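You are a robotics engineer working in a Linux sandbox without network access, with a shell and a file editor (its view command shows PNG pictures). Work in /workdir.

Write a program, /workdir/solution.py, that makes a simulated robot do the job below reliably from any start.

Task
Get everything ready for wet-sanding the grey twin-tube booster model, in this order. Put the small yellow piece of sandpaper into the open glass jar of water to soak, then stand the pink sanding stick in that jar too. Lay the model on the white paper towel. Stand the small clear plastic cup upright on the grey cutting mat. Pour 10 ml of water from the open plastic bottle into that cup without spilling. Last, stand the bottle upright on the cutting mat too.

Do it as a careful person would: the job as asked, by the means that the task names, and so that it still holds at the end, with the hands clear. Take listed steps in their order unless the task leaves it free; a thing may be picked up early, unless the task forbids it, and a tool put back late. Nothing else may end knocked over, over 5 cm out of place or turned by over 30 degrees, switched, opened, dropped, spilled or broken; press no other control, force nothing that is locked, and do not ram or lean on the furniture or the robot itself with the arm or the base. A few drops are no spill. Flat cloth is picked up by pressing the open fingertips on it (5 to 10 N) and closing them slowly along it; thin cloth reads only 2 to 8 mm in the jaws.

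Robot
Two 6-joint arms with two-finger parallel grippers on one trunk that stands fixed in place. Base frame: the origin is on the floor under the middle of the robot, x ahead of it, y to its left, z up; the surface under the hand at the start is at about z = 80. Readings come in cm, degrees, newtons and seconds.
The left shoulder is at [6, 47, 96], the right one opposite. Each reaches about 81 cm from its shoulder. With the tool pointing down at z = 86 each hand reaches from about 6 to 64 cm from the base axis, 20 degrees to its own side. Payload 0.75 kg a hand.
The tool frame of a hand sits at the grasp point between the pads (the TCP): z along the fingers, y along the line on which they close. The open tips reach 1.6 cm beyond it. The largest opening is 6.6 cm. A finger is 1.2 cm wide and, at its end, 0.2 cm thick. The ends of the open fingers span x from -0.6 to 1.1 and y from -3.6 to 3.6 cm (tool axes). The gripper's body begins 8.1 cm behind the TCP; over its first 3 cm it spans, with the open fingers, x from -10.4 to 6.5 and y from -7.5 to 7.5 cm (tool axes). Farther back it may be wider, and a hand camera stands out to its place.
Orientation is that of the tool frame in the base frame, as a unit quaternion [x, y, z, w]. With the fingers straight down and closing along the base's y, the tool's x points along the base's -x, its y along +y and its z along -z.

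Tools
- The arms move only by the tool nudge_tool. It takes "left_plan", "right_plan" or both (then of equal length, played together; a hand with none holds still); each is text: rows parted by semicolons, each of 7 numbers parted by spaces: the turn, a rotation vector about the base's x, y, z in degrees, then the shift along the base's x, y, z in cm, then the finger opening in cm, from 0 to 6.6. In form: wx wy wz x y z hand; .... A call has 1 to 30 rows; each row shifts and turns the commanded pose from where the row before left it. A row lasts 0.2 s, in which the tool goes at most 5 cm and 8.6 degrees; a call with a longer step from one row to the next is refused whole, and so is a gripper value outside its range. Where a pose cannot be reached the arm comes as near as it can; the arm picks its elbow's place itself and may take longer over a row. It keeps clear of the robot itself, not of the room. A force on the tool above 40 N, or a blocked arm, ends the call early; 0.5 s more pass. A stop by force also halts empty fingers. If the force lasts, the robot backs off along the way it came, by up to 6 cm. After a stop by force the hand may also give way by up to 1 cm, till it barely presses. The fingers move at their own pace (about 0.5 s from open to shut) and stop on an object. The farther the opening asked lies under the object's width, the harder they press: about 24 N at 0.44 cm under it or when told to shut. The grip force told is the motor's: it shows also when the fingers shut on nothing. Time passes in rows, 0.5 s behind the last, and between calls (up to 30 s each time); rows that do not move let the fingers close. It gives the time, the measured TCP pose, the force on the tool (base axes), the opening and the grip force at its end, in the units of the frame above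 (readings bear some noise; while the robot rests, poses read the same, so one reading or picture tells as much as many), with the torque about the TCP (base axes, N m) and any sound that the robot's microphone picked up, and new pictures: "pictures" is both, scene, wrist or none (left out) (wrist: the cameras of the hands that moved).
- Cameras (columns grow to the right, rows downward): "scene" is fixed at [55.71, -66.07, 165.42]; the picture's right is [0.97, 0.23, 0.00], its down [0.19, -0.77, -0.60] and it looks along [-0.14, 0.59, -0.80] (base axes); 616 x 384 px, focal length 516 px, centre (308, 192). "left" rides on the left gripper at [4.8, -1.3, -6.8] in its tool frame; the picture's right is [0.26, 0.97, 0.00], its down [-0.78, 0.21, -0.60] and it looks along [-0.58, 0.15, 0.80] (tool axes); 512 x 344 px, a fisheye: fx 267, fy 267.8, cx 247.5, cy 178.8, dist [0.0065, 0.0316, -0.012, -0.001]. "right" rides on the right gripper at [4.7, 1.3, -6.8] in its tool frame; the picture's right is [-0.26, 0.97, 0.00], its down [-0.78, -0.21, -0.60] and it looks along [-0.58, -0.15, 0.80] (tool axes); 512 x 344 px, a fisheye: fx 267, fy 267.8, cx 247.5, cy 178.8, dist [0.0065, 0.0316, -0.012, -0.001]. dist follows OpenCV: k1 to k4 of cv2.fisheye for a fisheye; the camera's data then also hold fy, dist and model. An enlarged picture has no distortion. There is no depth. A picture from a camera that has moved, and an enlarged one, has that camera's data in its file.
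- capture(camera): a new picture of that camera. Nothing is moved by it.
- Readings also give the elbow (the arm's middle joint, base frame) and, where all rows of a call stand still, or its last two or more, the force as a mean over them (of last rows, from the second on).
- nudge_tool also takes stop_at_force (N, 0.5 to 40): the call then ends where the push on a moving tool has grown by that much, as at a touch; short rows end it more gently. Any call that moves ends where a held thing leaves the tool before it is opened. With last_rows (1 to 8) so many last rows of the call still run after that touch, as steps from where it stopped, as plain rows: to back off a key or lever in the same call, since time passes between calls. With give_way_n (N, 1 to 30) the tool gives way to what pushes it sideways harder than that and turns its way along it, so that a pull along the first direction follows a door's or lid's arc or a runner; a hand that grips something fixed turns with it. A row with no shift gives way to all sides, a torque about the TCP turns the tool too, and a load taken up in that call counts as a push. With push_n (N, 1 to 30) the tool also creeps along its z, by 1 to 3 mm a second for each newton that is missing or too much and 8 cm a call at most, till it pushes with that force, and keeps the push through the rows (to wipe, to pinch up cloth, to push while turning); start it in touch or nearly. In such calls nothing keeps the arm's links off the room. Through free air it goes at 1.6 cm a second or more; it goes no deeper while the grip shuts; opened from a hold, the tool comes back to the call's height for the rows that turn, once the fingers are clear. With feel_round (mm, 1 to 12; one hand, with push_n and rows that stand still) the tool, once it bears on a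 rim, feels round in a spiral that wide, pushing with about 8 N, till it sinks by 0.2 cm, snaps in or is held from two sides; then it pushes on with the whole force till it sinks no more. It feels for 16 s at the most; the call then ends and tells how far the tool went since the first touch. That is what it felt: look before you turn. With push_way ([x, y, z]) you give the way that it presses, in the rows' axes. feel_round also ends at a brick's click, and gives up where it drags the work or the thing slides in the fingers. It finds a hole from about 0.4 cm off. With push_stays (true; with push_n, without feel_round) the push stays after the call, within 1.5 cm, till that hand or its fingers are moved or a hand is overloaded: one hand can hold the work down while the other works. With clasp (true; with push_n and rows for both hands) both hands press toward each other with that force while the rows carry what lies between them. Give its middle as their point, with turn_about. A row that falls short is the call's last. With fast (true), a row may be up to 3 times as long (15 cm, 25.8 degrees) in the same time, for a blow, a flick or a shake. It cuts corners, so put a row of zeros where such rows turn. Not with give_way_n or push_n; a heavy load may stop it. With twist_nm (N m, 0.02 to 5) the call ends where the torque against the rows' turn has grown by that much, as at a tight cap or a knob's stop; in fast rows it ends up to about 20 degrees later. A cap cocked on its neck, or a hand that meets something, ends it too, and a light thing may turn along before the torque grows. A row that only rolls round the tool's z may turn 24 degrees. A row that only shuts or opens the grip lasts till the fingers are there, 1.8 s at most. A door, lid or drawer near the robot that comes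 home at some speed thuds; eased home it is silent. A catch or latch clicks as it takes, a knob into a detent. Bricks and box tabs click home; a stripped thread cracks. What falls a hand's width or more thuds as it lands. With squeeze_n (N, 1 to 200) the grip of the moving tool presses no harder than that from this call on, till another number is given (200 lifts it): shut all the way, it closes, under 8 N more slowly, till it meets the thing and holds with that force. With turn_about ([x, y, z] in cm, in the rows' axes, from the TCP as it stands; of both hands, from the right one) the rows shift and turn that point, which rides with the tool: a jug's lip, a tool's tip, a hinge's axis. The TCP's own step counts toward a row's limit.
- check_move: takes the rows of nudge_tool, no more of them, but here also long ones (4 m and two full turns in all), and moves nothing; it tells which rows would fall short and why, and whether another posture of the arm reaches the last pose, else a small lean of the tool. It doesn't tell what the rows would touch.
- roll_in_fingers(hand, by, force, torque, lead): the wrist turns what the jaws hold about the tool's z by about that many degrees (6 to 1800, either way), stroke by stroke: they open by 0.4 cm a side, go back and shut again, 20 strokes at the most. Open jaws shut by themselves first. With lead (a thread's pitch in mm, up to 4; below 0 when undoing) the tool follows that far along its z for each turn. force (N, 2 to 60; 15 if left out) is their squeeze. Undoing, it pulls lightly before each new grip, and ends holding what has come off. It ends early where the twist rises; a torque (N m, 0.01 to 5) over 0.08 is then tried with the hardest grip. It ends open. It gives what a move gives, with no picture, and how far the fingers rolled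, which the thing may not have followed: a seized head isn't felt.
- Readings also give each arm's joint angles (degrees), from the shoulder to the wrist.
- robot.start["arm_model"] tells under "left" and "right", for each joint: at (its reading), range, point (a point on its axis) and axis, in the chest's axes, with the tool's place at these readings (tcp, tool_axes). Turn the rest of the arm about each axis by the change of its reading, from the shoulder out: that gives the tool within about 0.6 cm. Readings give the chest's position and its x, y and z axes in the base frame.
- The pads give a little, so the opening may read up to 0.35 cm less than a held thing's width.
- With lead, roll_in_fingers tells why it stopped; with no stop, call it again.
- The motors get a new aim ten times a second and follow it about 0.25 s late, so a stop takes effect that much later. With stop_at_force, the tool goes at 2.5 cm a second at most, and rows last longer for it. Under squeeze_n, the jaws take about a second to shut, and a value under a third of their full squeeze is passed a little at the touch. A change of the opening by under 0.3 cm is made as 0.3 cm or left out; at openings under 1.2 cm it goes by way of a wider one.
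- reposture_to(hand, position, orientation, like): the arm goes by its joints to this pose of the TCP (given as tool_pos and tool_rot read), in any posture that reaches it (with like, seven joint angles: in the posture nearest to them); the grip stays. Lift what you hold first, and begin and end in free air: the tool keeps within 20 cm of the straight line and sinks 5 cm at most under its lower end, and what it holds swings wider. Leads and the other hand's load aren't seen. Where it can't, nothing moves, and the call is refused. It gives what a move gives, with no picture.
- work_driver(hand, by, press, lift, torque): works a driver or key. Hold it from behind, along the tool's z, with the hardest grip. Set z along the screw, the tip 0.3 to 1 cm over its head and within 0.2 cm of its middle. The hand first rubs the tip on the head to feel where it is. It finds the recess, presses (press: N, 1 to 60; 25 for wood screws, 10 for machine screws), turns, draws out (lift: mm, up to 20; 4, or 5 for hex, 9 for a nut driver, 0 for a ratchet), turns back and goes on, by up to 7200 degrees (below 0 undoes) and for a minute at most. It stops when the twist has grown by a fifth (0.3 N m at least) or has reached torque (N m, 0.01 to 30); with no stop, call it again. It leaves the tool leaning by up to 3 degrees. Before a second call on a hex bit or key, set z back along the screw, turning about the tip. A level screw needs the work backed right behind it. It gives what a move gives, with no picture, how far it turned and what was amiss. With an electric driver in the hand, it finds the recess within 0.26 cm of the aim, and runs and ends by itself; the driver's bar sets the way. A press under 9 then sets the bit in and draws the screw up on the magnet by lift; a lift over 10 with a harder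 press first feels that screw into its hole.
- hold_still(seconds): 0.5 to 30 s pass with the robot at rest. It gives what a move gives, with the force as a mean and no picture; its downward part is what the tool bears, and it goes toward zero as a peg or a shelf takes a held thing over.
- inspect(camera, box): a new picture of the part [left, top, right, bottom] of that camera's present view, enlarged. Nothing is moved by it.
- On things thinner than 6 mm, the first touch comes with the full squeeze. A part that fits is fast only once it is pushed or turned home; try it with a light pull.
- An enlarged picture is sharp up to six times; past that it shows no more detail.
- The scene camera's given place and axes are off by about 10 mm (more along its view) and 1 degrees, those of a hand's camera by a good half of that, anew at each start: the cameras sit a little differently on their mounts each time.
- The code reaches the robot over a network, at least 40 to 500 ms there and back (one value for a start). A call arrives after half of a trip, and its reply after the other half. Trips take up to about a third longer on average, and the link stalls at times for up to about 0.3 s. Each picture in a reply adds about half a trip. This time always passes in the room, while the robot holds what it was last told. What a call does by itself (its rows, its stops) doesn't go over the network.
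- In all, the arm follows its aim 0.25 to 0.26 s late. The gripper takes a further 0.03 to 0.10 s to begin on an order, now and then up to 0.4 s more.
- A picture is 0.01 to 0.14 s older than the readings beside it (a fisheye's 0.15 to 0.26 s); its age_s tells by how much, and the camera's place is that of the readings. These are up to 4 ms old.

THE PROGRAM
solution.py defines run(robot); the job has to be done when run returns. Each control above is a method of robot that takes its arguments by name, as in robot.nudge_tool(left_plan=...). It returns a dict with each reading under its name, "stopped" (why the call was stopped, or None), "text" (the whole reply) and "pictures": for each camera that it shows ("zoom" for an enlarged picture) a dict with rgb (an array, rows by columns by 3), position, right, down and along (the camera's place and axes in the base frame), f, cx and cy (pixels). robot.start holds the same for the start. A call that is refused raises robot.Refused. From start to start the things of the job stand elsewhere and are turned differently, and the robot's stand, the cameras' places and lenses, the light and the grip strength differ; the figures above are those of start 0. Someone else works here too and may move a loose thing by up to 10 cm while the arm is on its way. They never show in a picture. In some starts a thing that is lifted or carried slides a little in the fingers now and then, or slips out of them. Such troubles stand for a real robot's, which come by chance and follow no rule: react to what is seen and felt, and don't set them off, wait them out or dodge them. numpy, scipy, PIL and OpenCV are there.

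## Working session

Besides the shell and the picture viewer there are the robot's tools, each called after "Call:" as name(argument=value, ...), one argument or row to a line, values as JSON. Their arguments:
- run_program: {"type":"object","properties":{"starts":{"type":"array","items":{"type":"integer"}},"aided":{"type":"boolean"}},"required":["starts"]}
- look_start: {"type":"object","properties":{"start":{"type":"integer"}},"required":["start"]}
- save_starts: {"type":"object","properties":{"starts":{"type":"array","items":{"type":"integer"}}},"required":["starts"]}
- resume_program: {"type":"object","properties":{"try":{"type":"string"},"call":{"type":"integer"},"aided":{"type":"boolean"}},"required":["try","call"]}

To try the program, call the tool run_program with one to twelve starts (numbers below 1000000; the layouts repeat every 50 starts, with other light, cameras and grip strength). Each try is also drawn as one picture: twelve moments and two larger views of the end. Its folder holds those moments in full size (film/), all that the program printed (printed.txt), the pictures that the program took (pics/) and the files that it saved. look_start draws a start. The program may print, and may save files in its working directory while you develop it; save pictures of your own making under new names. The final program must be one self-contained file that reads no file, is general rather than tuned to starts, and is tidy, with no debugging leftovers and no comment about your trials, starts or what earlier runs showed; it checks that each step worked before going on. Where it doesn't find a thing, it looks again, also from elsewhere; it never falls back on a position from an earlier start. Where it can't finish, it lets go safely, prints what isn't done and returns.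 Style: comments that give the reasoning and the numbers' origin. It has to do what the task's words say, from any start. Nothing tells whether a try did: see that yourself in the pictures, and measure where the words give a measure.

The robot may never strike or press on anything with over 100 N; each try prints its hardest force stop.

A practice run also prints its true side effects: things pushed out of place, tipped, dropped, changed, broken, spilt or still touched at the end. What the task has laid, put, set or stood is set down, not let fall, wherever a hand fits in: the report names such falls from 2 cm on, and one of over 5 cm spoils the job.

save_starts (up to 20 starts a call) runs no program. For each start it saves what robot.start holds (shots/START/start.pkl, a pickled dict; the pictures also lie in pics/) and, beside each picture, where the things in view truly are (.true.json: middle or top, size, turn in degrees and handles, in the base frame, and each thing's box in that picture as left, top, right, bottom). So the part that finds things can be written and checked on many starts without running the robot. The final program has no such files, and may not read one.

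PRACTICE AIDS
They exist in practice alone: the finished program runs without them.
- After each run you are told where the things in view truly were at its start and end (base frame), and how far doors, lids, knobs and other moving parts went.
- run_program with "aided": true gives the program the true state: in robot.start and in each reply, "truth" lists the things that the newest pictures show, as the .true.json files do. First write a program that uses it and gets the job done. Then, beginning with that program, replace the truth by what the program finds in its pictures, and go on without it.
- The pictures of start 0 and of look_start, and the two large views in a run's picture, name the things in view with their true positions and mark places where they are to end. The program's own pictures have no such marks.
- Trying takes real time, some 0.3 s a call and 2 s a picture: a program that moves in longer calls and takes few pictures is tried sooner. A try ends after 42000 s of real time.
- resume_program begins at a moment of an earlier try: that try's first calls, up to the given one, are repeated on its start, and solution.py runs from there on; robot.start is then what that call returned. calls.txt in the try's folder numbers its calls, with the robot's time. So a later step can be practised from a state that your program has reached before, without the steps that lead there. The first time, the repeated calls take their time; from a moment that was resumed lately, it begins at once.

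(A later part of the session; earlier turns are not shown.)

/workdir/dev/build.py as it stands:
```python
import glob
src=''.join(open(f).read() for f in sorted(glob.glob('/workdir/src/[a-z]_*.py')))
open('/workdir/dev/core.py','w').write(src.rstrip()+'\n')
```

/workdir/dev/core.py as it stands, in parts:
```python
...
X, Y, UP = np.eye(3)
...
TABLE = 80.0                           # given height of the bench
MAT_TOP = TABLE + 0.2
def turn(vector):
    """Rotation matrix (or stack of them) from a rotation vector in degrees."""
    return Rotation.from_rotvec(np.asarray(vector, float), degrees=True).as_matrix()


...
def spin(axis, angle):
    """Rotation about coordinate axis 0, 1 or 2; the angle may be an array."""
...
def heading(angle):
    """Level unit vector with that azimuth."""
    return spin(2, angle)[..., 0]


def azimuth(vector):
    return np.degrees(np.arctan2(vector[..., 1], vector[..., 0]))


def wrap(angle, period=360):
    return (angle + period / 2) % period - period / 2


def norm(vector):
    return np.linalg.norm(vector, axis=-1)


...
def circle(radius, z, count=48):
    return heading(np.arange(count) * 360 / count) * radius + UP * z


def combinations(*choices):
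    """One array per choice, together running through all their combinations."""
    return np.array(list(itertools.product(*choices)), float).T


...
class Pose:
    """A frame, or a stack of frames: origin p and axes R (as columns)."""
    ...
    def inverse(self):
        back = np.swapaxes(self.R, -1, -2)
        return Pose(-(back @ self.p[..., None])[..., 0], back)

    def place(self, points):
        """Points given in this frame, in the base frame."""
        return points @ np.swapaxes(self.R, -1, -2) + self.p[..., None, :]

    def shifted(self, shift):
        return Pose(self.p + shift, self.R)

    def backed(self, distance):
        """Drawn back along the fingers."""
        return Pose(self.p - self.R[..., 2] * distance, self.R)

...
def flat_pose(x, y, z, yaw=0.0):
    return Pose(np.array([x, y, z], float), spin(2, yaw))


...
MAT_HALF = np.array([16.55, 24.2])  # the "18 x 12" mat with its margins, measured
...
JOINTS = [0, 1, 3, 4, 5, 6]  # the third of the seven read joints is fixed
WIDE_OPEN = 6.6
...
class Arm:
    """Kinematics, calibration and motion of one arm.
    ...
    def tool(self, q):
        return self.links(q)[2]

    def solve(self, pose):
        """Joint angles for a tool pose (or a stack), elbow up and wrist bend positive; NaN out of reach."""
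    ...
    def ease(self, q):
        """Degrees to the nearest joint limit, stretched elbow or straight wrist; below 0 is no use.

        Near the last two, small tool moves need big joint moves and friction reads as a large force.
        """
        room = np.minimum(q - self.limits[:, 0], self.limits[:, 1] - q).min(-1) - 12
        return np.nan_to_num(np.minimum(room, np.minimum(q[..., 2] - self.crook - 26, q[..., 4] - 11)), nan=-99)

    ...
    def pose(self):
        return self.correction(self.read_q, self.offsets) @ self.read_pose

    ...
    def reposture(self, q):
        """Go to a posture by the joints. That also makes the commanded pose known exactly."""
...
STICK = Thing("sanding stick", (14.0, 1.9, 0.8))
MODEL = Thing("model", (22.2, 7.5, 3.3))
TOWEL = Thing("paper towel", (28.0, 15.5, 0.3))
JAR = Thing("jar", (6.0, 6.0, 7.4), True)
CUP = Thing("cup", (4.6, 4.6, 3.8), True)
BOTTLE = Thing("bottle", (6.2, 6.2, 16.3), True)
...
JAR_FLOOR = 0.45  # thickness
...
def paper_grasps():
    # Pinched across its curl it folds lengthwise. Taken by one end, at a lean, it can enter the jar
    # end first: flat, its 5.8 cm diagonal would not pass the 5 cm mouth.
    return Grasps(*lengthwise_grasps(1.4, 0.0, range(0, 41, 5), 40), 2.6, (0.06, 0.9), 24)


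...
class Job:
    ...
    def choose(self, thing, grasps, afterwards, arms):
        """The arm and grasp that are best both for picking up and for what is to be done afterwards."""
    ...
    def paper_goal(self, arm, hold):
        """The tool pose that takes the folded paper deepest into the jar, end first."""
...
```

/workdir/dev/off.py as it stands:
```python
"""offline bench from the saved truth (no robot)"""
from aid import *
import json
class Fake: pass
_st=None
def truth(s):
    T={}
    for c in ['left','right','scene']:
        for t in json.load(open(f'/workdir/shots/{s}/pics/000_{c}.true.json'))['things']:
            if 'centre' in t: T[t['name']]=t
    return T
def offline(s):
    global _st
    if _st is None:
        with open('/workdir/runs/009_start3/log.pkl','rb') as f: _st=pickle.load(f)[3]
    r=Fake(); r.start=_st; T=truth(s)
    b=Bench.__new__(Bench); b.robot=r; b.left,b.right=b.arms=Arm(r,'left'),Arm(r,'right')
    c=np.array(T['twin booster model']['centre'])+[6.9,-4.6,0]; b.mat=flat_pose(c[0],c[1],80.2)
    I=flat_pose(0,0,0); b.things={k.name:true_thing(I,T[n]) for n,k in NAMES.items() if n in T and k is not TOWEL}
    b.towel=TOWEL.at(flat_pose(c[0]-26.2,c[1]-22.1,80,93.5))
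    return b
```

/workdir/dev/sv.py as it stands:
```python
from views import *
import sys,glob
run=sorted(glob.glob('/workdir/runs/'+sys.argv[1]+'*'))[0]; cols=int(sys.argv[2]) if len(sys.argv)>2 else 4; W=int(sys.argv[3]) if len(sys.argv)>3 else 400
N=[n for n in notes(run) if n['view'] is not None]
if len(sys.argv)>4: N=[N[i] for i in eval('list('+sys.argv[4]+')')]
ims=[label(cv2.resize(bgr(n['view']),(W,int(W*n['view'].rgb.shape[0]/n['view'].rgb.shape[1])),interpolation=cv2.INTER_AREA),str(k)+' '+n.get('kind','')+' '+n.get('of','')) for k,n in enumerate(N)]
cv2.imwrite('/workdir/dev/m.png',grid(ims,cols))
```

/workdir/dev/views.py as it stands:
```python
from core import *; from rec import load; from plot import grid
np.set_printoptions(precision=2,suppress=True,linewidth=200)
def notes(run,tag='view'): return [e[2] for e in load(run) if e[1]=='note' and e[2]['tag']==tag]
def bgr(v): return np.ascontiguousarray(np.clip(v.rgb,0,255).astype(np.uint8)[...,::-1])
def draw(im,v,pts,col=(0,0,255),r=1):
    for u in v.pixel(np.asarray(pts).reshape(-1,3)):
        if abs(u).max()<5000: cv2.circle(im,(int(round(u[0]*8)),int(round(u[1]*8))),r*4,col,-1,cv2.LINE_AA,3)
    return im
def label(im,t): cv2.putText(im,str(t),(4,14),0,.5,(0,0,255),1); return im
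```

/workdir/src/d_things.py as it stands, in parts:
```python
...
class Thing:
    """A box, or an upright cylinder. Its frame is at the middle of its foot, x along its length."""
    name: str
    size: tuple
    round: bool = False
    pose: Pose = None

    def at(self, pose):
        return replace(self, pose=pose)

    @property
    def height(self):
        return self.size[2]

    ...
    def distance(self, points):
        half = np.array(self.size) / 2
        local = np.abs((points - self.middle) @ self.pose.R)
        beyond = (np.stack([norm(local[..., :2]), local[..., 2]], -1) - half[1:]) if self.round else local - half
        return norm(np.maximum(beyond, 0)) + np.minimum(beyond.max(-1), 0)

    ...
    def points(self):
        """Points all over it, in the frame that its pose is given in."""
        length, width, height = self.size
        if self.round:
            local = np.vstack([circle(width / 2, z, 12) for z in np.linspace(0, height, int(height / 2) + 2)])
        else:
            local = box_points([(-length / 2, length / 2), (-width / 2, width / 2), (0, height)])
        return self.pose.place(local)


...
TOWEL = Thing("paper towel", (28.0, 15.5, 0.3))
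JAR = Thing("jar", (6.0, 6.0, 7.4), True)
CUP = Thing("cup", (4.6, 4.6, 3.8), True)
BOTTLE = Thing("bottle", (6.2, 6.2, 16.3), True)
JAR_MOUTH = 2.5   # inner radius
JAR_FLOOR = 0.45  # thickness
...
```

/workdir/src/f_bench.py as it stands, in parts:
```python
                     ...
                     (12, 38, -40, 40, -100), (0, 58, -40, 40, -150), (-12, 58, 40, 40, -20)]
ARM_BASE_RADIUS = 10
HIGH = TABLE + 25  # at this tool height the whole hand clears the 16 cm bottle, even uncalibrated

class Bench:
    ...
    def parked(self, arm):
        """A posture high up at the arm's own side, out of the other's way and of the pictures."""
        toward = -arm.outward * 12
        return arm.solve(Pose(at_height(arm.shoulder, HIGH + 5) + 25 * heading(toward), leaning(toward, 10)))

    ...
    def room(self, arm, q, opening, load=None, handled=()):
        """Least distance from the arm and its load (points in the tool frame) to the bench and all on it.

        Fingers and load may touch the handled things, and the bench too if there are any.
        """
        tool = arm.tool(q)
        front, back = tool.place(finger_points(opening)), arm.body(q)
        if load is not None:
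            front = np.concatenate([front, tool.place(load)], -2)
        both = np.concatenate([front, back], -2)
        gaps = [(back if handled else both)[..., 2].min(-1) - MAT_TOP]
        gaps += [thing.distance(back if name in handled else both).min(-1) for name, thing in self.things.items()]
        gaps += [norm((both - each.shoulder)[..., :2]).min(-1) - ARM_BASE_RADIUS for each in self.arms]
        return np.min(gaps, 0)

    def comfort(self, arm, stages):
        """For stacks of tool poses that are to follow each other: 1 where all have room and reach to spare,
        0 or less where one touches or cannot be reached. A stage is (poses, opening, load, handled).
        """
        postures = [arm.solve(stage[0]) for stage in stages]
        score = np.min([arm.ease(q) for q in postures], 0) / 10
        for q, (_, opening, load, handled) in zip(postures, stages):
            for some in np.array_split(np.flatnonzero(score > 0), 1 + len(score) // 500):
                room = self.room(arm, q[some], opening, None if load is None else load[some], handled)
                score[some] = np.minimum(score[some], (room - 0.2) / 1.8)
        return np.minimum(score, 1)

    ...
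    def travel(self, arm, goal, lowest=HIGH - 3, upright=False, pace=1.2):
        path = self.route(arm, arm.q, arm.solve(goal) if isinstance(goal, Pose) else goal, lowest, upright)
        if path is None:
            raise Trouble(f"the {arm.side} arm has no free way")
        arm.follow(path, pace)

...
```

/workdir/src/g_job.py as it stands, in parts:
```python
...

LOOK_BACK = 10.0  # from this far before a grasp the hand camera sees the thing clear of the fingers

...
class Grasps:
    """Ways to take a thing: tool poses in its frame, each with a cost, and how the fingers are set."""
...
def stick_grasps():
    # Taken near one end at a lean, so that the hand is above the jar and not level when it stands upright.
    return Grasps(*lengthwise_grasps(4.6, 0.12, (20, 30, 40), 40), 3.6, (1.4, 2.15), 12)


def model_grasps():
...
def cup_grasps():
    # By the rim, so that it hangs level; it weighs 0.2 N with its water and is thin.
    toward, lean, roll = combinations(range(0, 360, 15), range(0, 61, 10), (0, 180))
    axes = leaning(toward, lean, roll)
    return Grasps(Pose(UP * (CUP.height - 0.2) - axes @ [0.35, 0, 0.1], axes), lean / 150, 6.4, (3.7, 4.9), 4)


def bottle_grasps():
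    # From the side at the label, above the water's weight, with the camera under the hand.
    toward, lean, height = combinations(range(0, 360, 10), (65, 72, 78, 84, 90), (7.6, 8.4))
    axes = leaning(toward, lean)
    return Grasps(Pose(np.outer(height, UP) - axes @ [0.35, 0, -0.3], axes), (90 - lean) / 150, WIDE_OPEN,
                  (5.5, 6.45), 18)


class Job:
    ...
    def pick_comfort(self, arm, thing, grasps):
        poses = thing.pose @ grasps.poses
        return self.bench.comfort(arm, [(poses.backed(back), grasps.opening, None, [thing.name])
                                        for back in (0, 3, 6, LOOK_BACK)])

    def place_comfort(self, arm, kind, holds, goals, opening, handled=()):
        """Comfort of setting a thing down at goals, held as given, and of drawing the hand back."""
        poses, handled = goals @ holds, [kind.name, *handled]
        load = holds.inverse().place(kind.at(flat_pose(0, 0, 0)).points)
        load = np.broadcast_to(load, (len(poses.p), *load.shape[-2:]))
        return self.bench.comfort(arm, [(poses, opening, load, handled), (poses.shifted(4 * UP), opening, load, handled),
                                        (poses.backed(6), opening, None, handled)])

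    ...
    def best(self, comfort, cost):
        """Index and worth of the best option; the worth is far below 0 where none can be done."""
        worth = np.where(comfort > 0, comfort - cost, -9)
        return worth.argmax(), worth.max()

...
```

View /workdir/dev/m.png

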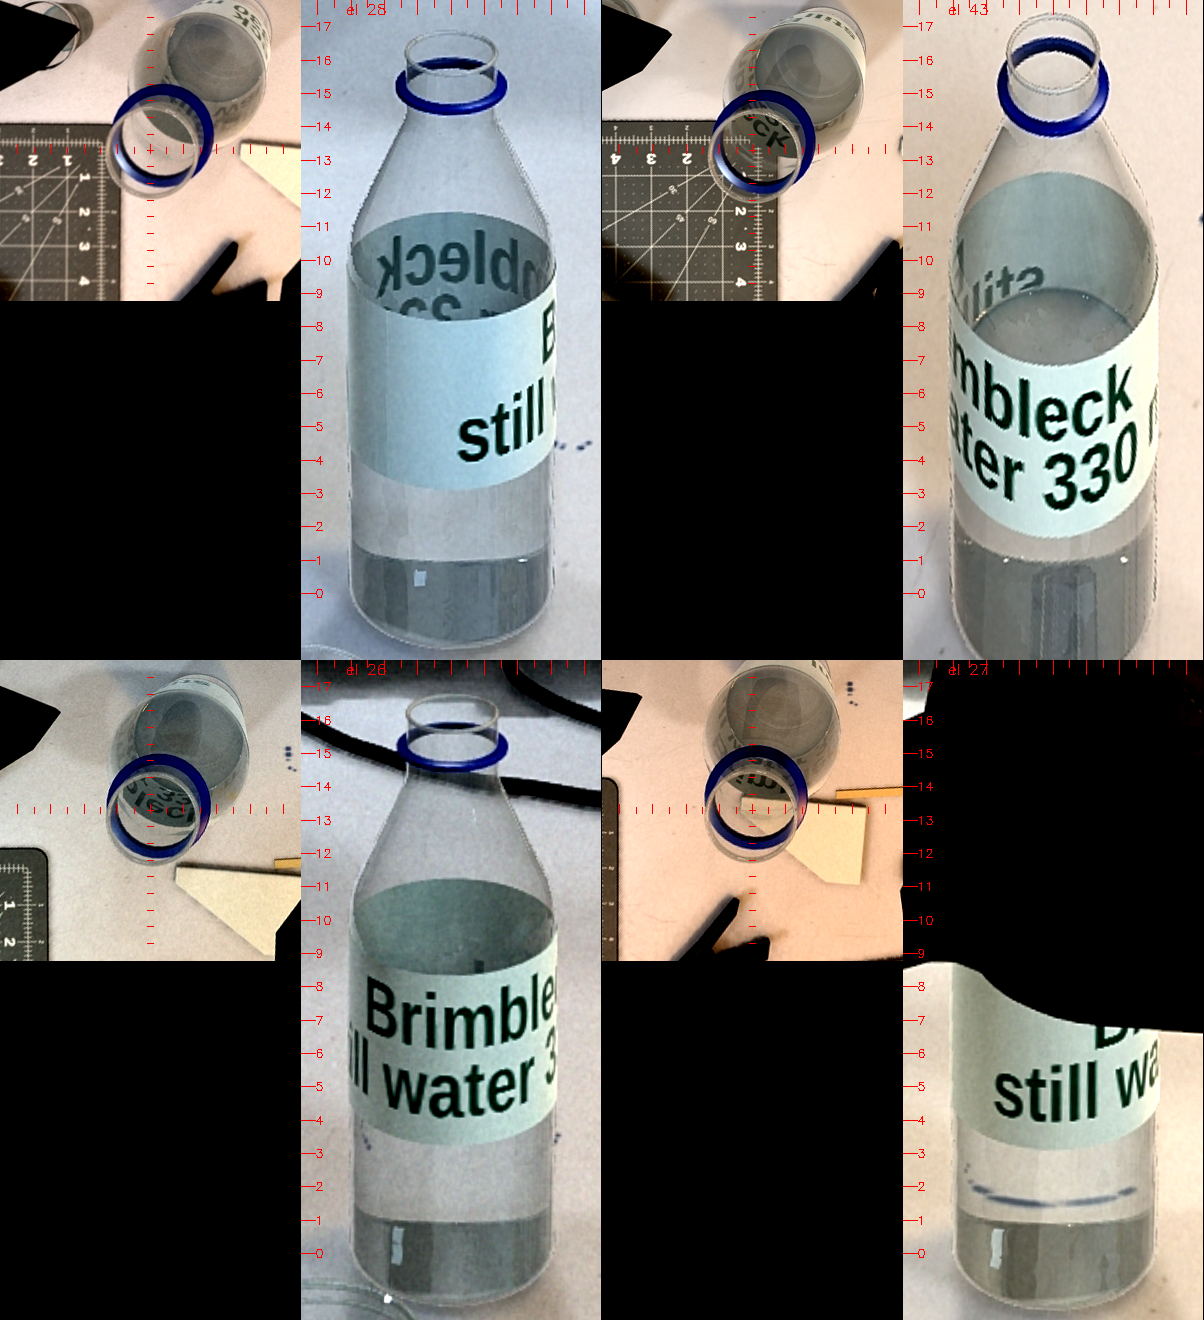

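```bash
cd /workdir && python3 - <<'E'
s=open('src/f_bench.py').read()
s=s.replace("        gaps += [norm((both - each.shoulder)[..., :2]).min(-1) - ARM_BASE_RADIUS for each in self.arms]\n",
"        gaps.append(ARM_BASE.at(flat_pose(*arm.shoulder[:2], TABLE)).distance(both).min(-1))\n")
s=s.replace("ARM_BASE_RADIUS = 10\n","")
open('src/f_bench.py','w').write(s)
s=open('src/d_things.py').read()
s=s.replace('JAR_MOUTH =','ARM_BASE = Thing("arm base", (20.0, 20.0, 20.0), True)\nJAR_MOUTH =')
open('src/d_things.py','w').write(s)
s=open('dev/off.py').read()
s=s.replace("class Fake: pass\n",'''class Fake:
    """perfect tracking of the commanded pose"""
    class Refused(Exception): pass
    def __init__(s,st):
        s.start=st; s.arms={k:Arm(s,k) for k in ('left','right')}; s.cmd={k:a.tool(a.read_q) for k,a in s.arms.items()}; s.w=dict(left=6.6,right=6.6); s.t=0; s.trace=[]
    def reply(s):
        r=dict(time=s.t,stopped=None,pictures={})
        for k,a in s.arms.items():
            j=np.zeros(7); j[JOINTS]=a.solve(s.cmd[k])*a.signs; assert np.isfinite(j).all(),'aim out of reach'
            r.update({k+'_joint angles':j,k+'_tool_pos':s.cmd[k].p,k+'_tool_rot':Rotation.from_matrix(s.cmd[k].R).as_quat(),k+'_gripper_width':s.w[k],k+'_force':[0,0,0]})
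        return r
    def nudge_tool(s,**kw):
        for k in s.arms:
            for row in (kw[k+'_plan'].split(';') if k+'_plan' in kw else []):
                v=np.array(row.split(),float); P=s.cmd[k]; s.cmd[k]=Pose(P.p+v[3:6],turn(v[:3])@P.R); s.w[k]=v[6]; s.t+=.2; s.trace.append((k,s.cmd[k]))
        s.t+=.7; return s.reply()
    def reposture_to(s,hand,position,orientation,like):
        s.cmd[hand]=Pose(np.array(position),Rotation.from_quat(orientation).as_matrix()); s.t+=2; return s.reply()
    def hold_still(s,seconds): s.t+=seconds; return s.reply()
''')
s=s.replace("r=Fake(); r.start=_st;","r=Fake(_st);")
s=s.replace("    return b\n","    for a in b.arms: a.leads=lambda q:np.zeros((2,6)); a.reposture(b.parked(a))\n    return b\n")
open('dev/off.py','w').write(s)
E
python3 dev/build.py; cd dev; cat > t3.py <<'E'
from off import *
b=offline(3); J=Job(b); p=b.things['sandpaper']
a,h=J.choose(p,paper_grasps(),lambda a,h:J.paper_goal(a,h)[1],b.arms)
g=p.pose@h; b.travel(a,g.backed(10)); print(a.pose.p,b.robot.t)
E
python3 t3.py
```

```text
[ 30.38 -21.12  90.85] 7.500000000000003
```

Call:
resume_program(
  try="009_start3",
  call=34,
  aided=true,
)

```text
start 3: the program ran to its end; ended at 140 s after 46 calls; force stops 0; side effects: none; picture: runs/013_start3/film.png
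truly, at the start (base frame, cm): curled sandpaper middle [33.5, -16.5, 80.2], its own corners [[33.5, -13.6, 80.0], [30.8, -17.6, 80.0], [33.6, -19.4, 80.0], [36.2, -15.4, 80.0]], 100% lying open; rinse jar middle [41.7, -13.8, 83.7], turned -61.0 degrees; fine sanding stick middle [29.0, 6.8, 80.4], turned -133.0 degrees; twin booster model middle [60.3, -10.4, 81.8], turned -126.0 degrees; paper towel middle [41.0, -37.0, 80.0], its own corners [[32.4, -23.6, 80.3], [34.1, -51.4, 80.1], [49.6, -50.5, 80.0], [47.9, -22.6, 80.3]], 100% lying open; water cup middle [45.5, -2.8, 81.9], turned 175.0 degrees; cutting mat top [67.5, -9.0, 80.2], turned -90.0 degrees; water bottle middle [38.4, 22.2, 88.1], turned 86.0 degrees; unpainted model wing middle [55.0, 22.5, 80.2], turned -95.0 degrees; cutting mat middle [67.2, -14.9, 80.1], turned -90.0 degrees; display base middle [58.0, -47.5, 81.0], turned -90.0 degrees; black clamp handle middle [62.5, 15.5, 80.7], turned to -0.0 degrees (shut 0.0, open 40.0); stirring stick middle [51.5, 32.0, 80.1], turned -87.0 degrees; spring clamp middle [63.7, 16.7, 80.6], turned -52.0 degrees
truly, at the end (base frame, cm): curled sandpaper middle [41.8, -13.5, 81.5], its own corners [[44.3, -13.4, 82.7], [40.1, -11.7, 81.4], [39.6, -13.1, 80.5], [43.5, -15.3, 80.5]], 58% lying open; rinse jar middle [41.7, -13.6, 83.7], turned -59.0 degrees; fine sanding stick middle [29.0, 6.8, 80.4], turned -133.0 degrees; twin booster model middle [60.3, -10.4, 81.8], turned -126.0 degrees; paper towel middle [41.0, -37.0, 80.0], its own corners [[32.4, -23.6, 80.3], [34.1, -51.4, 80.1], [49.6, -50.5, 80.0], [47.9, -22.6, 80.3]], 100% lying open; water cup middle [45.5, -2.8, 81.9], turned 175.0 degrees; cutting mat top [67.5, -9.0, 80.2], turned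 -90.0 degrees; water bottle middle [38.4, 22.2, 88.1], turned 86.0 degrees; paint shaker plug middle [35.0, 65.3, 88.0], turned 0.0 degrees; reflector lamp plug middle [46.5, 65.3, 88.0], turned 0.0 degrees; paint shaker cord middle [46.6, 55.4, 80.7]; stirring stick middle [51.5, 32.0, 80.1], turned -87.0 degrees; shaker switch middle [59.8, 41.6, 83.2], turned to -13.0 degrees (shut -13.0, open 13.0); reflector lamp cord middle [50.8, 60.9, 80.9]; display base middle [58.0, -47.5, 81.0], turned -90.0 degrees; coarse sanding stick middle [57.5, 37.0, 80.4], turned -93.0 degrees
truly, parts that move: black clamp handle turns from 0 (shut) to 40 (open) degrees: -0 at the start, -0 to -0 on the way, -0 at the end; shaker switch turns from -13 (shut) to 13 (open) degrees: -13 at the start, -13 to -13 on the way, -13 at the end
[-0.34  0.   -0.94]
down [ 0.01 -0.03  0.07] [1.1, 1.4, 8.2]
2.6 [0.09 0.02 0.04] [1.5, 2.6, 10.8] 0.1
2.26 [0.1  0.01 0.04] [-3.9, -3.6, 9.6] 0.7
2.0 [0.12 0.01 0.03] [-4.1, -4.1, 12.2] 1.1
1.43 [0.13 0.02 0.03] [0.4, 0.1, 11.0] 1.7
1.2 [0.14 0.02 0.03] [-1.0, -0.1, 12.5] 1.4
0.36 [0.17 0.03 0.03] [-2.1, -1.6, 10.6] 3.7
0.16
   TRUE curled sandpaper {'centre': [33.6, -16.6, 84.8], 'top_z': 85.7, 'own_corners': [[34.5, -14.2, 84.3], [31.5, -17.8, 84.3], [32.7, -18.7, 84.6], [36.0, -15.9, 84.8]], 'lies_open': 0.56}
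lowest [ 1.51 -0.66  2.7 ]
[ 0.03 -0.08 -0.14]
   TRUE curled sandpaper {'centre': [41.4, -13.8, 84.0], 'top_z': 85.8, 'own_corners': [[43.2, -14.5, 82.2], [40.6, -11.7, 84.8], [39.6, -12.9, 85.2], [41.3, -16.0, 82.8]], 'lies_open': 0.59}
   TRUE curled sandpaper {'centre': [41.8, -13.6, 81.5], 'top_z': 82.7, 'own_corners': [[44.3, -13.7, 82.7], [40.2, -11.8, 81.4], [39.6, -13.2, 80.5], [43.5, -15.5, 80.5]], 'lies_open': 0.57}
   TRUE curled sandpaper {'centre': [41.8, -13.5, 81.5], 'top_z': 82.7, 'own_corners': [[44.3, -13.4, 82.7], [40.1, -11.7, 81.4], [39.6, -13.1, 80.5], [43.5, -15.3, 80.5]], 'lies_open': 0.58}
   TRUE curled sandpaper {'centre': [41.8, -13.5, 81.5], 'top_z': 82.7, 'own_corners': [[44.3, -13.4, 82.7], [40.1, -11.7, 81.4], [39.6, -13.1, 80.5], [43.5, -15.3, 80.5]], 'lies_open': 0.58}
   TRUE rinse jar {'centre': [41.7, -13.6, 83.7], 'yaw': -59.0, 'tilt': 0, 'foot_top_z': [80.0, 87.4]}
```

```bash
cd /workdir/dev && python3 sv.py 013 4 400
```

```text
(no output)
```

View /workdir/dev/m.png

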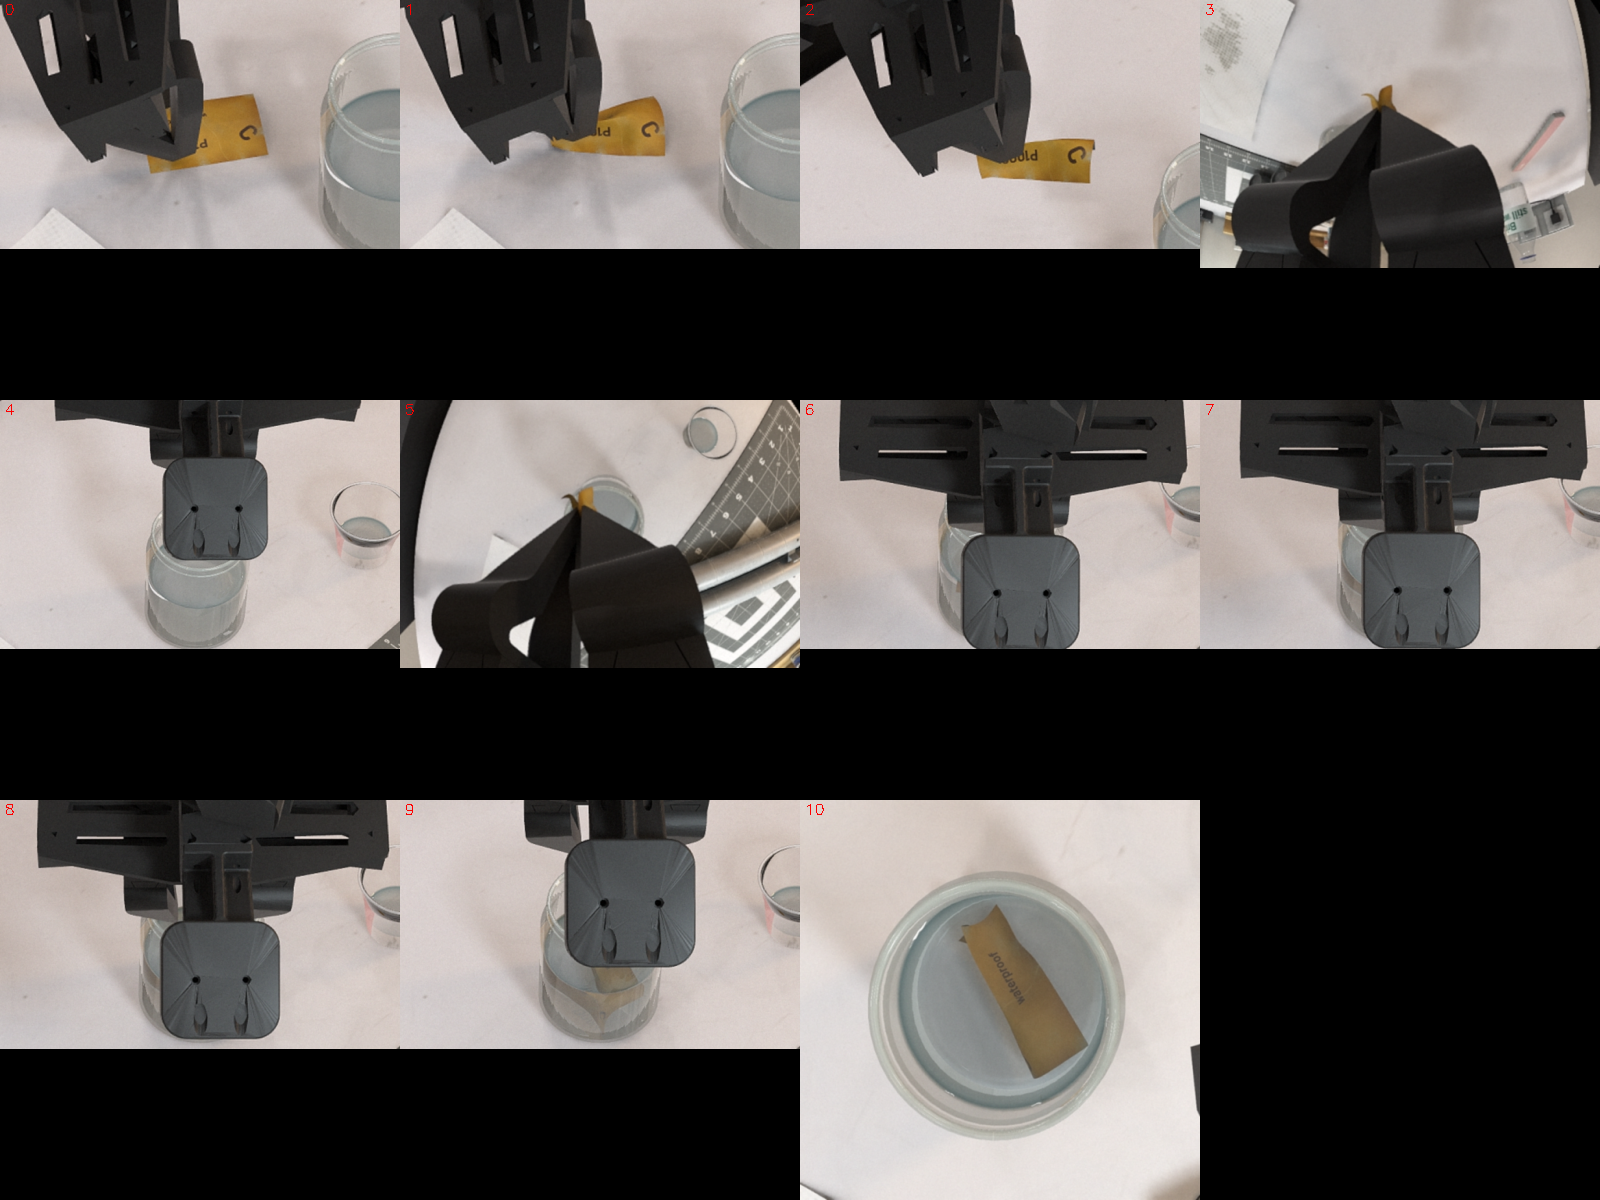

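```bash
cd /workdir && cat >> src/g_job.py <<'E'

    # -- sanding stick into the jar

    def stick_goal(self, arm, hold):
        """The stick's pose leaning in the jar, almost as it comes to rest there (30 degrees)."""
        jar, lower = self.things[JAR.name], -np.sign(hold.p[0])
        toward, lean = combinations(range(0, 360, 10), (-24, 24))
        axes = spin(2, toward) @ spin(1, 90 + lean) @ spin(2, 90 - 90 * lower)
        aside = heading(toward) * np.sign(lean)[:, None]
        foot = jar.pose.p - 1.5 * aside + (JAR_FLOOR + 0.2) * UP
        goals = Pose(foot - axes @ [lower * STICK.size[0] / 2, 0, STICK.height / 2], axes)
        poses = goals @ hold
        comfort = self.bench.comfort(arm, [(stage, 3.6, None, [STICK.name]) for stage in (
            poses, poses.backed(6), poses.shifted(1.5 * aside + 8.5 * UP))])
        # Its top should stay out of the way of the hands that come for the cup, bottle and model.
        top = jar.pose.p + 5.5 * aside
        crowding = sum(np.maximum(1 - norm((top - self.things[kind.name].pose.p)[:, :2]) / 18, 0)
                       for kind in (CUP, BOTTLE, MODEL))
        k, worth = self.best(comfort, crowding / 2 + (1 + poses.R[:, 2, 2]) / 4)
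        return goals[k], worth

    # -- model onto the towel

    def model_goal(self, arm, hold):
        towel = self.things[TOWEL.name]
        end, askew = combinations((0, 180), (-10, 0, 10))
        goals = towel.pose @ Pose(np.outer(np.ones(len(end)), 0.1 * UP), spin(2, end + askew))
        k, worth = self.best(self.place_comfort(arm, MODEL, hold, goals, 3.9, [TOWEL.name]), np.abs(askew) / 50)
        return goals[k], worth

    # -- cup and bottle onto the mat

    def mat_goals(self, spots):
        spot, yaw = combinations(range(len(spots)), range(0, 360, 10))
        return Pose(spots[spot.astype(int)], spin(2, yaw)), spot.astype(int)

    def cup_goal(self, arm, hold):
        spots = self.bench.mat.place(np.array([[-12.0, 10, 0]]))
        goals, spot = self.mat_goals(spots)
        k, worth = self.best(self.place_comfort(arm, CUP, hold, goals, 6.0), 0)
        return goals[k], worth
E
python3 dev/build.py; cd dev; cat > t3.py <<'E'
from off import *
import time
def pick(J,kind,gr,goal):
    b=J.bench; t=b.things[kind.name]
    a,h=J.choose(t,gr,lambda a,h:goal(a,h)[1],b.arms)
    g=t.pose@h; c=J.pick_comfort(a,t,Grasps(h[None],0,gr.opening,0,0))[0]; G,w=goal(a,h)
    lean=lambda P:int(np.degrees(np.arccos(-P.R[2,2])).round())
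    b.things[kind.name]=kind.at(G)
    return f'{kind.name[:5]} {a.side[0]} {lean(g):2d}>{lean(G@h):2d} c{c:.1f} w{w:.1f} | '
for s in range(0,35):
    t0=time.time()
    b=offline(s); J=Job(b); del b.things['sandpaper']; b.things[TOWEL.name]=b.towel; o=''
    for k,gr,goal in ((STICK,stick_grasps(),J.stick_goal),(MODEL,model_grasps(),J.model_goal),(CUP,cup_grasps(),J.cup_goal)):
        try: o+=pick(J,k,gr,goal)
        except (Trouble,KeyError) as e: o+=str(e)+' | '
    print(s,o,round(time.time()-t0,1))
E
python3 t3.py
```

```text
0 sandi l 40>74 c1.0 w0.7 | model r 40>40 c1.0 w1.0 | no hand can get at the cup |  0.5
1 sandi r 40>26 c1.0 w1.0 | model r 30>30 c1.0 w1.0 | no hand can get at the cup |  0.8
2 sandi l 40>74 c0.7 w0.5 | model r 40>40 c1.0 w1.0 | cup r 40>40 c1.0 w1.0 |  0.7
3 sandi r 40>26 c0.9 w0.9 | model r 30>30 c0.8 w1.0 | cup r 30>30 c1.0 w0.9 |  0.5
4 sandi r 40>26 c0.9 w0.8 | model r 40>40 c1.0 w1.0 | cup r 20>20 c1.0 w0.4 |  0.8
5 sandi r 40>26 c1.0 w1.0 | model r 40>40 c0.8 w1.0 | cup r 40>40 c1.0 w1.0 |  0.9
6 sandi r 40>26 c1.0 w1.0 | model r 30>30 c1.0 w1.0 | no hand can get at the cup |  0.6
7 sandi r 20>46 c1.0 w0.9 | model r 30>30 c1.0 w1.0 | cup r 30>30 c1.0 w1.0 |  0.6
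8 sandi l 40>74 c1.0 w0.6 | model r 40>40 c0.8 w1.0 | cup r 30>30 c1.0 w0.6 |  0.8
9 sandi r 40>26 c1.0 w1.0 | model r 40>40 c0.8 w1.0 | cup r 40>40 c1.0 w1.0 |  0.6
10 sandi l 40>74 c1.0 w0.8 | model r 40>40 c1.0 w1.0 | cup r 30>30 c0.8 w0.9 |  0.6
11 sandi r 40>26 c1.0 w1.0 | model r 30>30 c1.0 w1.0 | cup r 20>20 c1.0 w1.0 |  0.5
12 sandi l 40>74 c1.0 w0.8 | model r 40>40 c1.0 w1.0 | cup l 50>50 c0.2 w0.2 |  0.7
13 sandi r 20>46 c1.0 w0.8 | model r 40>40 c0.7 w1.0 | cup r 40>40 c0.8 w1.0 |  0.5
14 sandi l 40>74 c1.0 w0.8 | model r 40>40 c1.0 w1.0 | cup r 40>40 c0.4 w1.0 |  0.2
15 sandi r 20>46 c0.9 w0.9 | model r 30>30 c0.8 w1.0 | cup r 30>30 c0.9 w0.9 |  0.5
16 sandi r 40>26 c0.8 w0.9 | model r 40>40 c1.0 w1.0 | cup l 50>50 c0.2 w0.1 |  0.4
17 sandi r 40>74 c1.0 w0.7 | model r 40>40 c1.0 w1.0 | cup l 50>50 c0.1 w0.1 |  0.3
18 sandi r 40>74 c1.0 w0.8 | model r 40>40 c0.8 w1.0 | cup r 30>30 c1.0 w0.2 |  0.7
19 sandi l 40>74 c1.0 w0.7 | model r 40>40 c1.0 w1.0 | cup r 20>20 c1.0 w0.1 |  0.6
20 sandi r 40>26 c1.0 w0.9 | model r 40>40 c1.0 w1.0 | cup r 40>40 c1.0 w1.0 |  0.6
21 sandi l 40>74 c1.0 w0.6 | model r 40>40 c1.0 w1.0 | cup r 30>30 c0.7 w0.8 |  0.3
22 sandi r 20>46 c0.7 w0.9 | model r 30>30 c0.2 w1.0 | cup r 40>40 c1.0 w1.0 |  0.6
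23 sandi r 40>26 c0.0 w0.8 | model r 30>30 c1.0 w1.0 | cup r 20>20 c0.3 w1.0 |  0.4
24 sandi r 40>26 c1.0 w1.0 | model r 30>30 c0.8 w1.0 | cup r 30>30 c1.0 w0.9 |  0.3
25 sandi l 40>74 c1.0 w0.6 | model r 40>40 c0.2 w1.0 | cup l 50>50 c1.0 w0.8 |  0.6
26 sandi r 20>46 c1.0 w0.9 | model r 30>30 c0.3 w1.0 | cup r 30>30 c1.0 w0.6 |  0.2
27 sandi r 30>36 c0.8 w0.7 | model r 40>40 c1.0 w1.0 | cup r 50>50 c1.0 w0.5 |  0.9
28 sandi r 20>46 c1.0 w0.9 | model r 30>30 c0.9 w1.0 | no hand can get at the cup |  0.7
29 sandi r 40>26 c1.0 w1.0 | model r 40>40 c0.7 w1.0 | cup r 40>40 c1.0 w1.0 |  0.6
30 sandi r 40>74 c1.0 w0.8 | model r 40>40 c0.2 w1.0 | cup r 40>40 c0.5 w0.4 |  0.3
31 sandi r 40>26 c1.0 w0.9 | model r 40>40 c0.7 w1.0 | cup r 30>30 c0.4 w0.6 |  0.4
32 sandi r 40>26 c1.0 w1.0 | model r 40>40 c1.0 w1.0 | no hand can get at the cup |  0.5
33 sandi r 40>26 c1.0 w1.0 | model r 40>40 c1.0 w1.0 | cup r 40>40 c1.0 w1.0 |  0.6
34 sandi r 40>26 c1.0 w0.9 | model r 40>40 c0.7 w1.0 | cup r 30>30 c0.0 w0.6 |  0.2
```

```bash
cd /workdir && python3 - <<'E'
s=open('src/f_bench.py').read()
s=s.replace('''        Fingers and load may touch the handled things, and the bench too if there are any.
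''','''        Fingers and load may touch what is named as handled.
''')
s=s.replace("gaps = [(back if handled else both)[..., 2].min(-1) - MAT_TOP]","gaps = [(back if BENCH in handled else both)[..., 2].min(-1) - MAT_TOP]")
s=s.replace('''        score = np.min([arm.ease(q) for q in postures], 0) / 10
''','''        score = np.min([arm.ease(q) for q in postures], 0) / 10
        score[(np.abs(np.diff(postures, axis=0)) > 70).any((0, 2))] = -1  # a joint would have to go right round
''')
s=s.replace("HIGH = TABLE + 25",'BENCH = "bench"\nHIGH = TABLE + 25')
open('src/f_bench.py','w').write(s)

s=open('src/d_things.py').read()
s=s.replace('''    """A box, or an upright cylinder. Its frame''','''    """A box, or a round thing with that profile (heights, radii). Its frame''').replace("is at the middle of its foot, x along its length.\"\"\"","is at the middle of its foot.\"\"\"")
s=s.replace("    round: bool = False\n","    profile: tuple = None\n")
s=s.replace("if self.round else","if self.profile else")
s=s.replace('''        if self.round:
            local = np.vstack([circle(width / 2, z, 12) for z in np.linspace(0, height, int(height / 2) + 2)])
''','''        if self.profile:
            local = np.vstack([circle(np.interp(z, *self.profile), z, 12)
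                               for z in np.linspace(0, height, int(height / 2) + 2)])
''')
s=s.replace("(6.0, 6.0, 7.4), True)","(6.0, 6.0, 7.4), ((0, 6.1, 6.6, 7.4), (3.0, 3.0, 2.75, 2.75)))")
s=s.replace("(4.6, 4.6, 3.8), True)","(4.6, 4.6, 3.8), ((0, 3.8), (1.6, 2.3)))")
s=s.replace("(6.2, 6.2, 16.3), True)","(6.2, 6.2, 16.3), ((0, 10.5, 14.5, 16.3), (3.1, 3.1, 1.4, 1.4)))")
s=s.replace("(20.0, 20.0, 20.0), True)","(20.0, 20.0, 20.0), ((0, 20), (10, 10)))")
open('src/d_things.py','w').write(s)

s=open('src/g_job.py').read()
s=s.replace("grasps.opening, None, [thing.name])","grasps.opening, None, [thing.name, BENCH])")
s=s.replace("poses, handled = goals @ holds, [kind.name, *handled]","poses, handled = goals @ holds, [kind.name, BENCH, *handled]")
s=s[:s.index("    # -- cup and bottle onto the mat")]
s+='''    # -- cup and bottle onto the mat

    def mat_spots(self, kind):
        """Places for a vessel in the mat's quarter nearest to the left arm, and what each costs.

        Well inside the edges is best, but the arm may not reach that far.
        """
        x, y = combinations(np.arange(3.3, 13, 1.6), np.arange(4.8, 17, 1.6))
        corner = np.sign((self.bench.left.shoulder - self.bench.mat.p) @ self.bench.mat.R)[:2]
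        spots = self.bench.mat.place(np.c_[(MAT_HALF - np.c_[x, y]) * corner, np.zeros(len(x))])
        return spots, 0.25 * (x < 4) + 0.25 * (y < 6)

    def vessel_goal(self, arm, hold, kind, spots, costs, opening, wrist=None):
        """The best of these spots, and the vessel's turn there."""
        spot, aside = combinations(range(len(spots)), range(-60, 61, 10))
        spots, costs = spots[spot.astype(int)], costs[spot.astype(int)]
        goals = Pose(spots, spin(2, azimuth(spots - arm.shoulder) + aside - azimuth(hold.R[:, 2])))
        comfort = self.place_comfort(arm, kind, hold, goals, opening)
        if wrist is not None:
            comfort *= self.same_wrist(arm.solve(goals @ hold), wrist)
        k, worth = self.best(comfort, costs)
        return goals[k], worth

    @staticmethod
    def same_wrist(q, other):
        """Whether the hand can go from one posture to the other with only a turn about the vertical."""
        return (np.abs(q - other)[..., [3, 5]] < 150).all(-1)

    def cup_goal(self, arm, hold):
        spots, costs = self.mat_spots(CUP)
        # The nearer it is to the left arm, the easier it is to pour into.
        far = norm(spots - self.bench.left.shoulder)
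        near = far < far.min() + 8
        wrist = arm.solve(self.things[CUP.name].pose @ hold)
        return self.vessel_goal(arm, hold, CUP, spots[near], (costs + (far - far.min()) / 20)[near], 6.0, wrist)

    def bottle_goal(self, arm, hold, wrist):
        spots, costs = self.mat_spots(BOTTLE)
        return self.vessel_goal(arm, hold, BOTTLE, spots, costs, WIDE_OPEN, wrist)

    # -- pouring

    def pouring(self, toward, twist, tilt):
        """The bottle's pose when tilted toward an azimuth, its lip as low over the cup as its foot allows."""
        cup, angle = self.things[CUP.name], np.radians(tilt)
        tilted = spin(2, toward) @ spin(1, tilt)
        foot = BOTTLE.height * np.cos(angle) + (BOTTLE.size[0] / 2 - LIP[0]) * np.sin(angle)
        height = np.maximum(foot + np.interp(tilt, (50, 70), (2.5, 1.0)), CUP.height + 1.3)
        back = np.interp(tilt, (0, 40), (7.0, 0.6))  # the stream leaves the lip forward
        lip = cup.pose.p + np.multiply.outer(height, UP) - np.asarray(back)[..., None] * heading(toward)
        return Pose(lip - tilted @ LIP, tilted @ spin(2, twist))

    def pour_plan(self, arm, hold, wrist):
        """The way to tilt the bottle and its twist about its own axis, with the plan's worth."""
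        # Tilted mostly sideways the bottle lies on a finger and cannot swing between the pads.
        toward, aside = combinations(range(0, 360, 10), (-90, -75, -60, -45, 45, 60, 75, 90))
        twist = aside - azimuth(hold.R[:, 2])
        load = np.broadcast_to(BOTTLE.at(hold.inverse()).points, (len(toward), *BOTTLE.at(hold).points.shape))
        stages = []
        for tilt in (0, 20, 40, 60, 75, 85, 96):
            poses = self.pouring(toward, twist, tilt) @ hold
            stages += [(poses, WIDE_OPEN, None, [BOTTLE.name]), (poses, WIDE_OPEN, load, [BOTTLE.name, CUP.name, BENCH])]
        comfort = self.bench.comfort(arm, stages) * self.same_wrist(arm.solve(stages[0][0]), wrist)
        k, worth = self.best(comfort, (90 - np.abs(aside)) / 150)
        return (toward[k], twist[k]), worth
'''
s=s.replace("LOOK_BACK = 10.0","LIP = np.array([1.3, 0, BOTTLE.height])  # where water leaves a bottle that is tilted toward its x\nLOOK_BACK = 10.0")
open('src/g_job.py','w').write(s)
E
python3 dev/build.py; cd dev; cat > t3.py <<'E'
from off import *
import time
lean=lambda P:int(np.degrees(np.arccos(-P.R[2,2])).round())
def pick(J,kind,gr,goal):
    b=J.bench; t=b.things[kind.name]
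    a,h=J.choose(t,gr,lambda a,h:goal(a,h)[1],b.arms)
    g=t.pose@h; c=J.pick_comfort(a,t,Grasps(h[None],0,gr.opening,0,0))[0]; G,w=goal(a,h)
    b.things[kind.name]=kind.at(G)
    return f'{kind.name[:5]} {a.side[0]} {lean(g):2d} c{c:.1f} w{w:.1f} {(G.p-b.mat.p)[:2].round() if kind is CUP else ""}| '
def bottle(J):
    b=J.bench; t=b.things.pop('bottle'); b.things['bottle']=t
    def after(a,h):
        q=a.solve(t.pose@h); return min(J.pour_plan(a,h,q)[1],J.bottle_goal(a,h,q)[1])
    a,h=J.choose(t,bottle_grasps(),after,b.arms); q=a.solve(t.pose@h)
    (tw,tt),w=J.pour_plan(a,h,q); G,w2=J.bottle_goal(a,h,q)
    c=J.pick_comfort(a,t,Grasps(h[None],0,6.6,0,0))[0]
    return f'bottle {a.side[0]} {lean(h)} q4 {q[3]:.0f} c{c:.1f} pour {tw:.0f} {wrap(tt+azimuth(h.R[:,2])):.0f} w{w:.1f} place {(G.p-b.mat.p)[:2].round()} w{w2:.1f}'
for s in range(0,35):
    t0=time.time()
    b=offline(s); J=Job(b); del b.things['sandpaper']; b.things[TOWEL.name]=b.towel; o=''
    for k,gr,goal in ((STICK,stick_grasps(),J.stick_goal),(MODEL,model_grasps(),J.model_goal),(CUP,cup_grasps(),J.cup_goal)):
        try: r=pick(J,k,gr,goal)
        except (Trouble,KeyError) as e: r=str(e)+' | '
        if k is CUP: o+=r
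    try: o+=bottle(J)
    except Trouble as e: o+=str(e)
    print(s,o,round(time.time()-t0,1))
E
python3 t3.py
```

```text
0 cup l 40 c1.0 w0.7 [-12.  18.]| bottle l 78 q4 -114 c1.0 pour 240 45 w0.6 place [-5. 18.] w0.4 14.6
1 cup l 50 c0.6 w0.4 [-12.  18.]| bottle r 90 q4 -132 c0.5 pour 70 -60 w0.6 place [-12.  10.] w0.7 19.0
2 cup r 40 c1.0 w0.5 [-12.  10.]| bottle r 78 q4 -115 c0.0 pour 80 -60 w-0.1 place [-5.  8.] w0.1 12.7
3 cup l 40 c1.0 w0.9 [-12.  18.]| bottle l 72 q4 89 c1.0 pour 30 -45 w0.6 place [-12.  11.] w0.5 13.1
4 cup r 40 c1.0 w0.7 [-12.  18.]| bottle r 84 q4 -140 c0.4 pour 330 45 w-0.0 place [-12.  18.] w0.1 20.2
5 cup l 40 c1.0 w0.7 [-12.  18.]| bottle l 72 q4 84 c1.0 pour 40 -45 w0.5 place [-12.  11.] w0.5 13.3
6 cup l 50 c1.0 w0.4 [-12.  18.]| bottle l 90 q4 -122 c0.7 pour 350 -60 w0.2 place [-12.  18.] w0.2 22.0
7 cup r 40 c1.0 w0.8 [-12.  16.]| bottle r 65 q4 91 c0.7 pour 120 -45 w0.6 place [-12.   8.] w1.0 23.0
8 cup r 30 c1.0 w0.2 [-12.  11.]| bottle r 84 q4 -140 c0.2 pour 320 45 w-0.0 place [-10.  18.] w0.0 16.6
9 cup r 40 c1.0 w0.7 [-12.  11.]| bottle l 90 q4 99 c1.0 pour 20 -45 w0.2 place [-12.  18.] w0.4 15.1
10 cup l 40 c1.0 w0.9 [-12.  18.]| bottle l 72 q4 103 c1.0 pour 30 -45 w0.6 place [-12.  11.] w0.5 13.0
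11 cup r 40 c1.0 w0.8 [-12.  16.]| bottle r 72 q4 133 c1.0 pour 120 -45 w0.6 place [-12.   8.] w1.0 29.9
12 cup l 30 c0.5 w0.1 [-12.  18.]| bottle r 78 q4 139 c0.3 pour 120 -45 w0.1 place [-12.  10.] w1.0 13.5
13 cup r 40 c0.8 w0.6 [-12.  10.]| no hand can get at the bottle 3.0
14 cup r 40 c0.4 w0.7 [-12.  11.]| bottle l 72 q4 -83 c1.0 pour 240 45 w-0.3 place [-4. 18.] w0.1 9.2
15 cup l 40 c1.0 w0.9 [-12.  18.]| bottle l 78 q4 -74 c1.0 pour 240 45 w0.6 place [-5. 18.] w0.4 32.5
16 cup l 40 c0.4 w0.5 [-12.  19.]| bottle l 72 q4 -99 c1.0 pour 240 45 w0.6 place [-5. 18.] w0.5 8.9
17 cup l 30 c0.4 w0.5 [-13.  19.]| bottle l 65 q4 -106 c0.7 pour 240 45 w0.6 place [-7. 18.] w0.6 9.0
18 cup l 40 c1.0 w0.9 [-12.  18.]| bottle l 78 q4 -69 c0.8 pour 240 45 w0.6 place [-5. 18.] w0.4 14.3
19 cup r 20 c1.0 w0.1 [-13.   8.]| bottle r 78 q4 91 c0.6 pour 10 60 w0.6 place [-5.  8.] w0.6 11.7
20 cup l 40 c1.0 w0.9 [-12.  18.]| bottle l 72 q4 74 c1.0 pour 30 -45 w0.6 place [-12.  11.] w0.5 16.8
21 cup l 40 c0.9 w0.9 [-12.  18.]| bottle l 78 q4 -80 c1.0 pour 240 45 w0.6 place [-5. 18.] w0.4 13.8
22 cup r 30 c1.0 w0.3 [-13.   8.]| bottle r 72 q4 -106 c1.0 pour 310 45 w0.4 place [-12.  16.] w0.7 15.6
23 cup r 20 c0.3 w0.5 [-12.  10.]| bottle r 65 q4 114 c0.7 pour 110 -45 w0.6 place [-4. 10.] w1.0 26.1
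24 cup r 40 c0.9 w0.7 [-12.  11.]| bottle r 72 q4 127 c0.7 pour 120 -45 w0.6 place [-5.  8.] w0.9 16.5
25 cup l 30 c1.0 w0.9 [-12.  18.]| bottle l 90 q4 96 c0.6 pour 310 60 w0.5 place [-12.  11.] w0.4 22.5
26 cup r 40 c0.5 w0.5 [-12.  11.]| bottle r 65 q4 92 c0.7 pour 120 -45 w0.2 place [-5. 10.] w0.5 11.7
27 cup l 40 c1.0 w0.8 [-12.  18.]| bottle l 78 q4 -117 c1.0 pour 240 45 w0.6 place [-5. 18.] w0.4 19.0
28 cup l 50 c1.0 w0.4 [-12.  18.]| bottle r 78 q4 -115 c1.0 pour 330 45 w0.6 place [-5. 11.] w0.9 17.2
29 cup r 40 c1.0 w0.6 [-12.  10.]| no hand can get at the bottle 4.7
30 cup l 40 c0.5 w0.1 [-7. 18.]| bottle l 84 q4 -92 c1.0 pour 250 45 w0.3 place [-7. 18.] w0.3 14.4
31 cup r 30 c0.4 w0.4 [-13.   8.]| no hand can get at the bottle 2.0
32 no hand can get at the cup | bottle l 78 q4 -91 c1.0 pour 330 -60 w0.5 place [-8. 18.] w0.7 34.7
33 cup l 40 c1.0 w0.9 [-12.  18.]| bottle l 72 q4 64 c1.0 pour 30 -45 w0.6 place [-12.  11.] w0.5 15.4
34 cup r 30 c0.0 w0.3 [-13.  10.]| bottle r 65 q4 115 c0.7 pour 120 -45 w0.6 place [-5.  8.] w0.7 11.0
```

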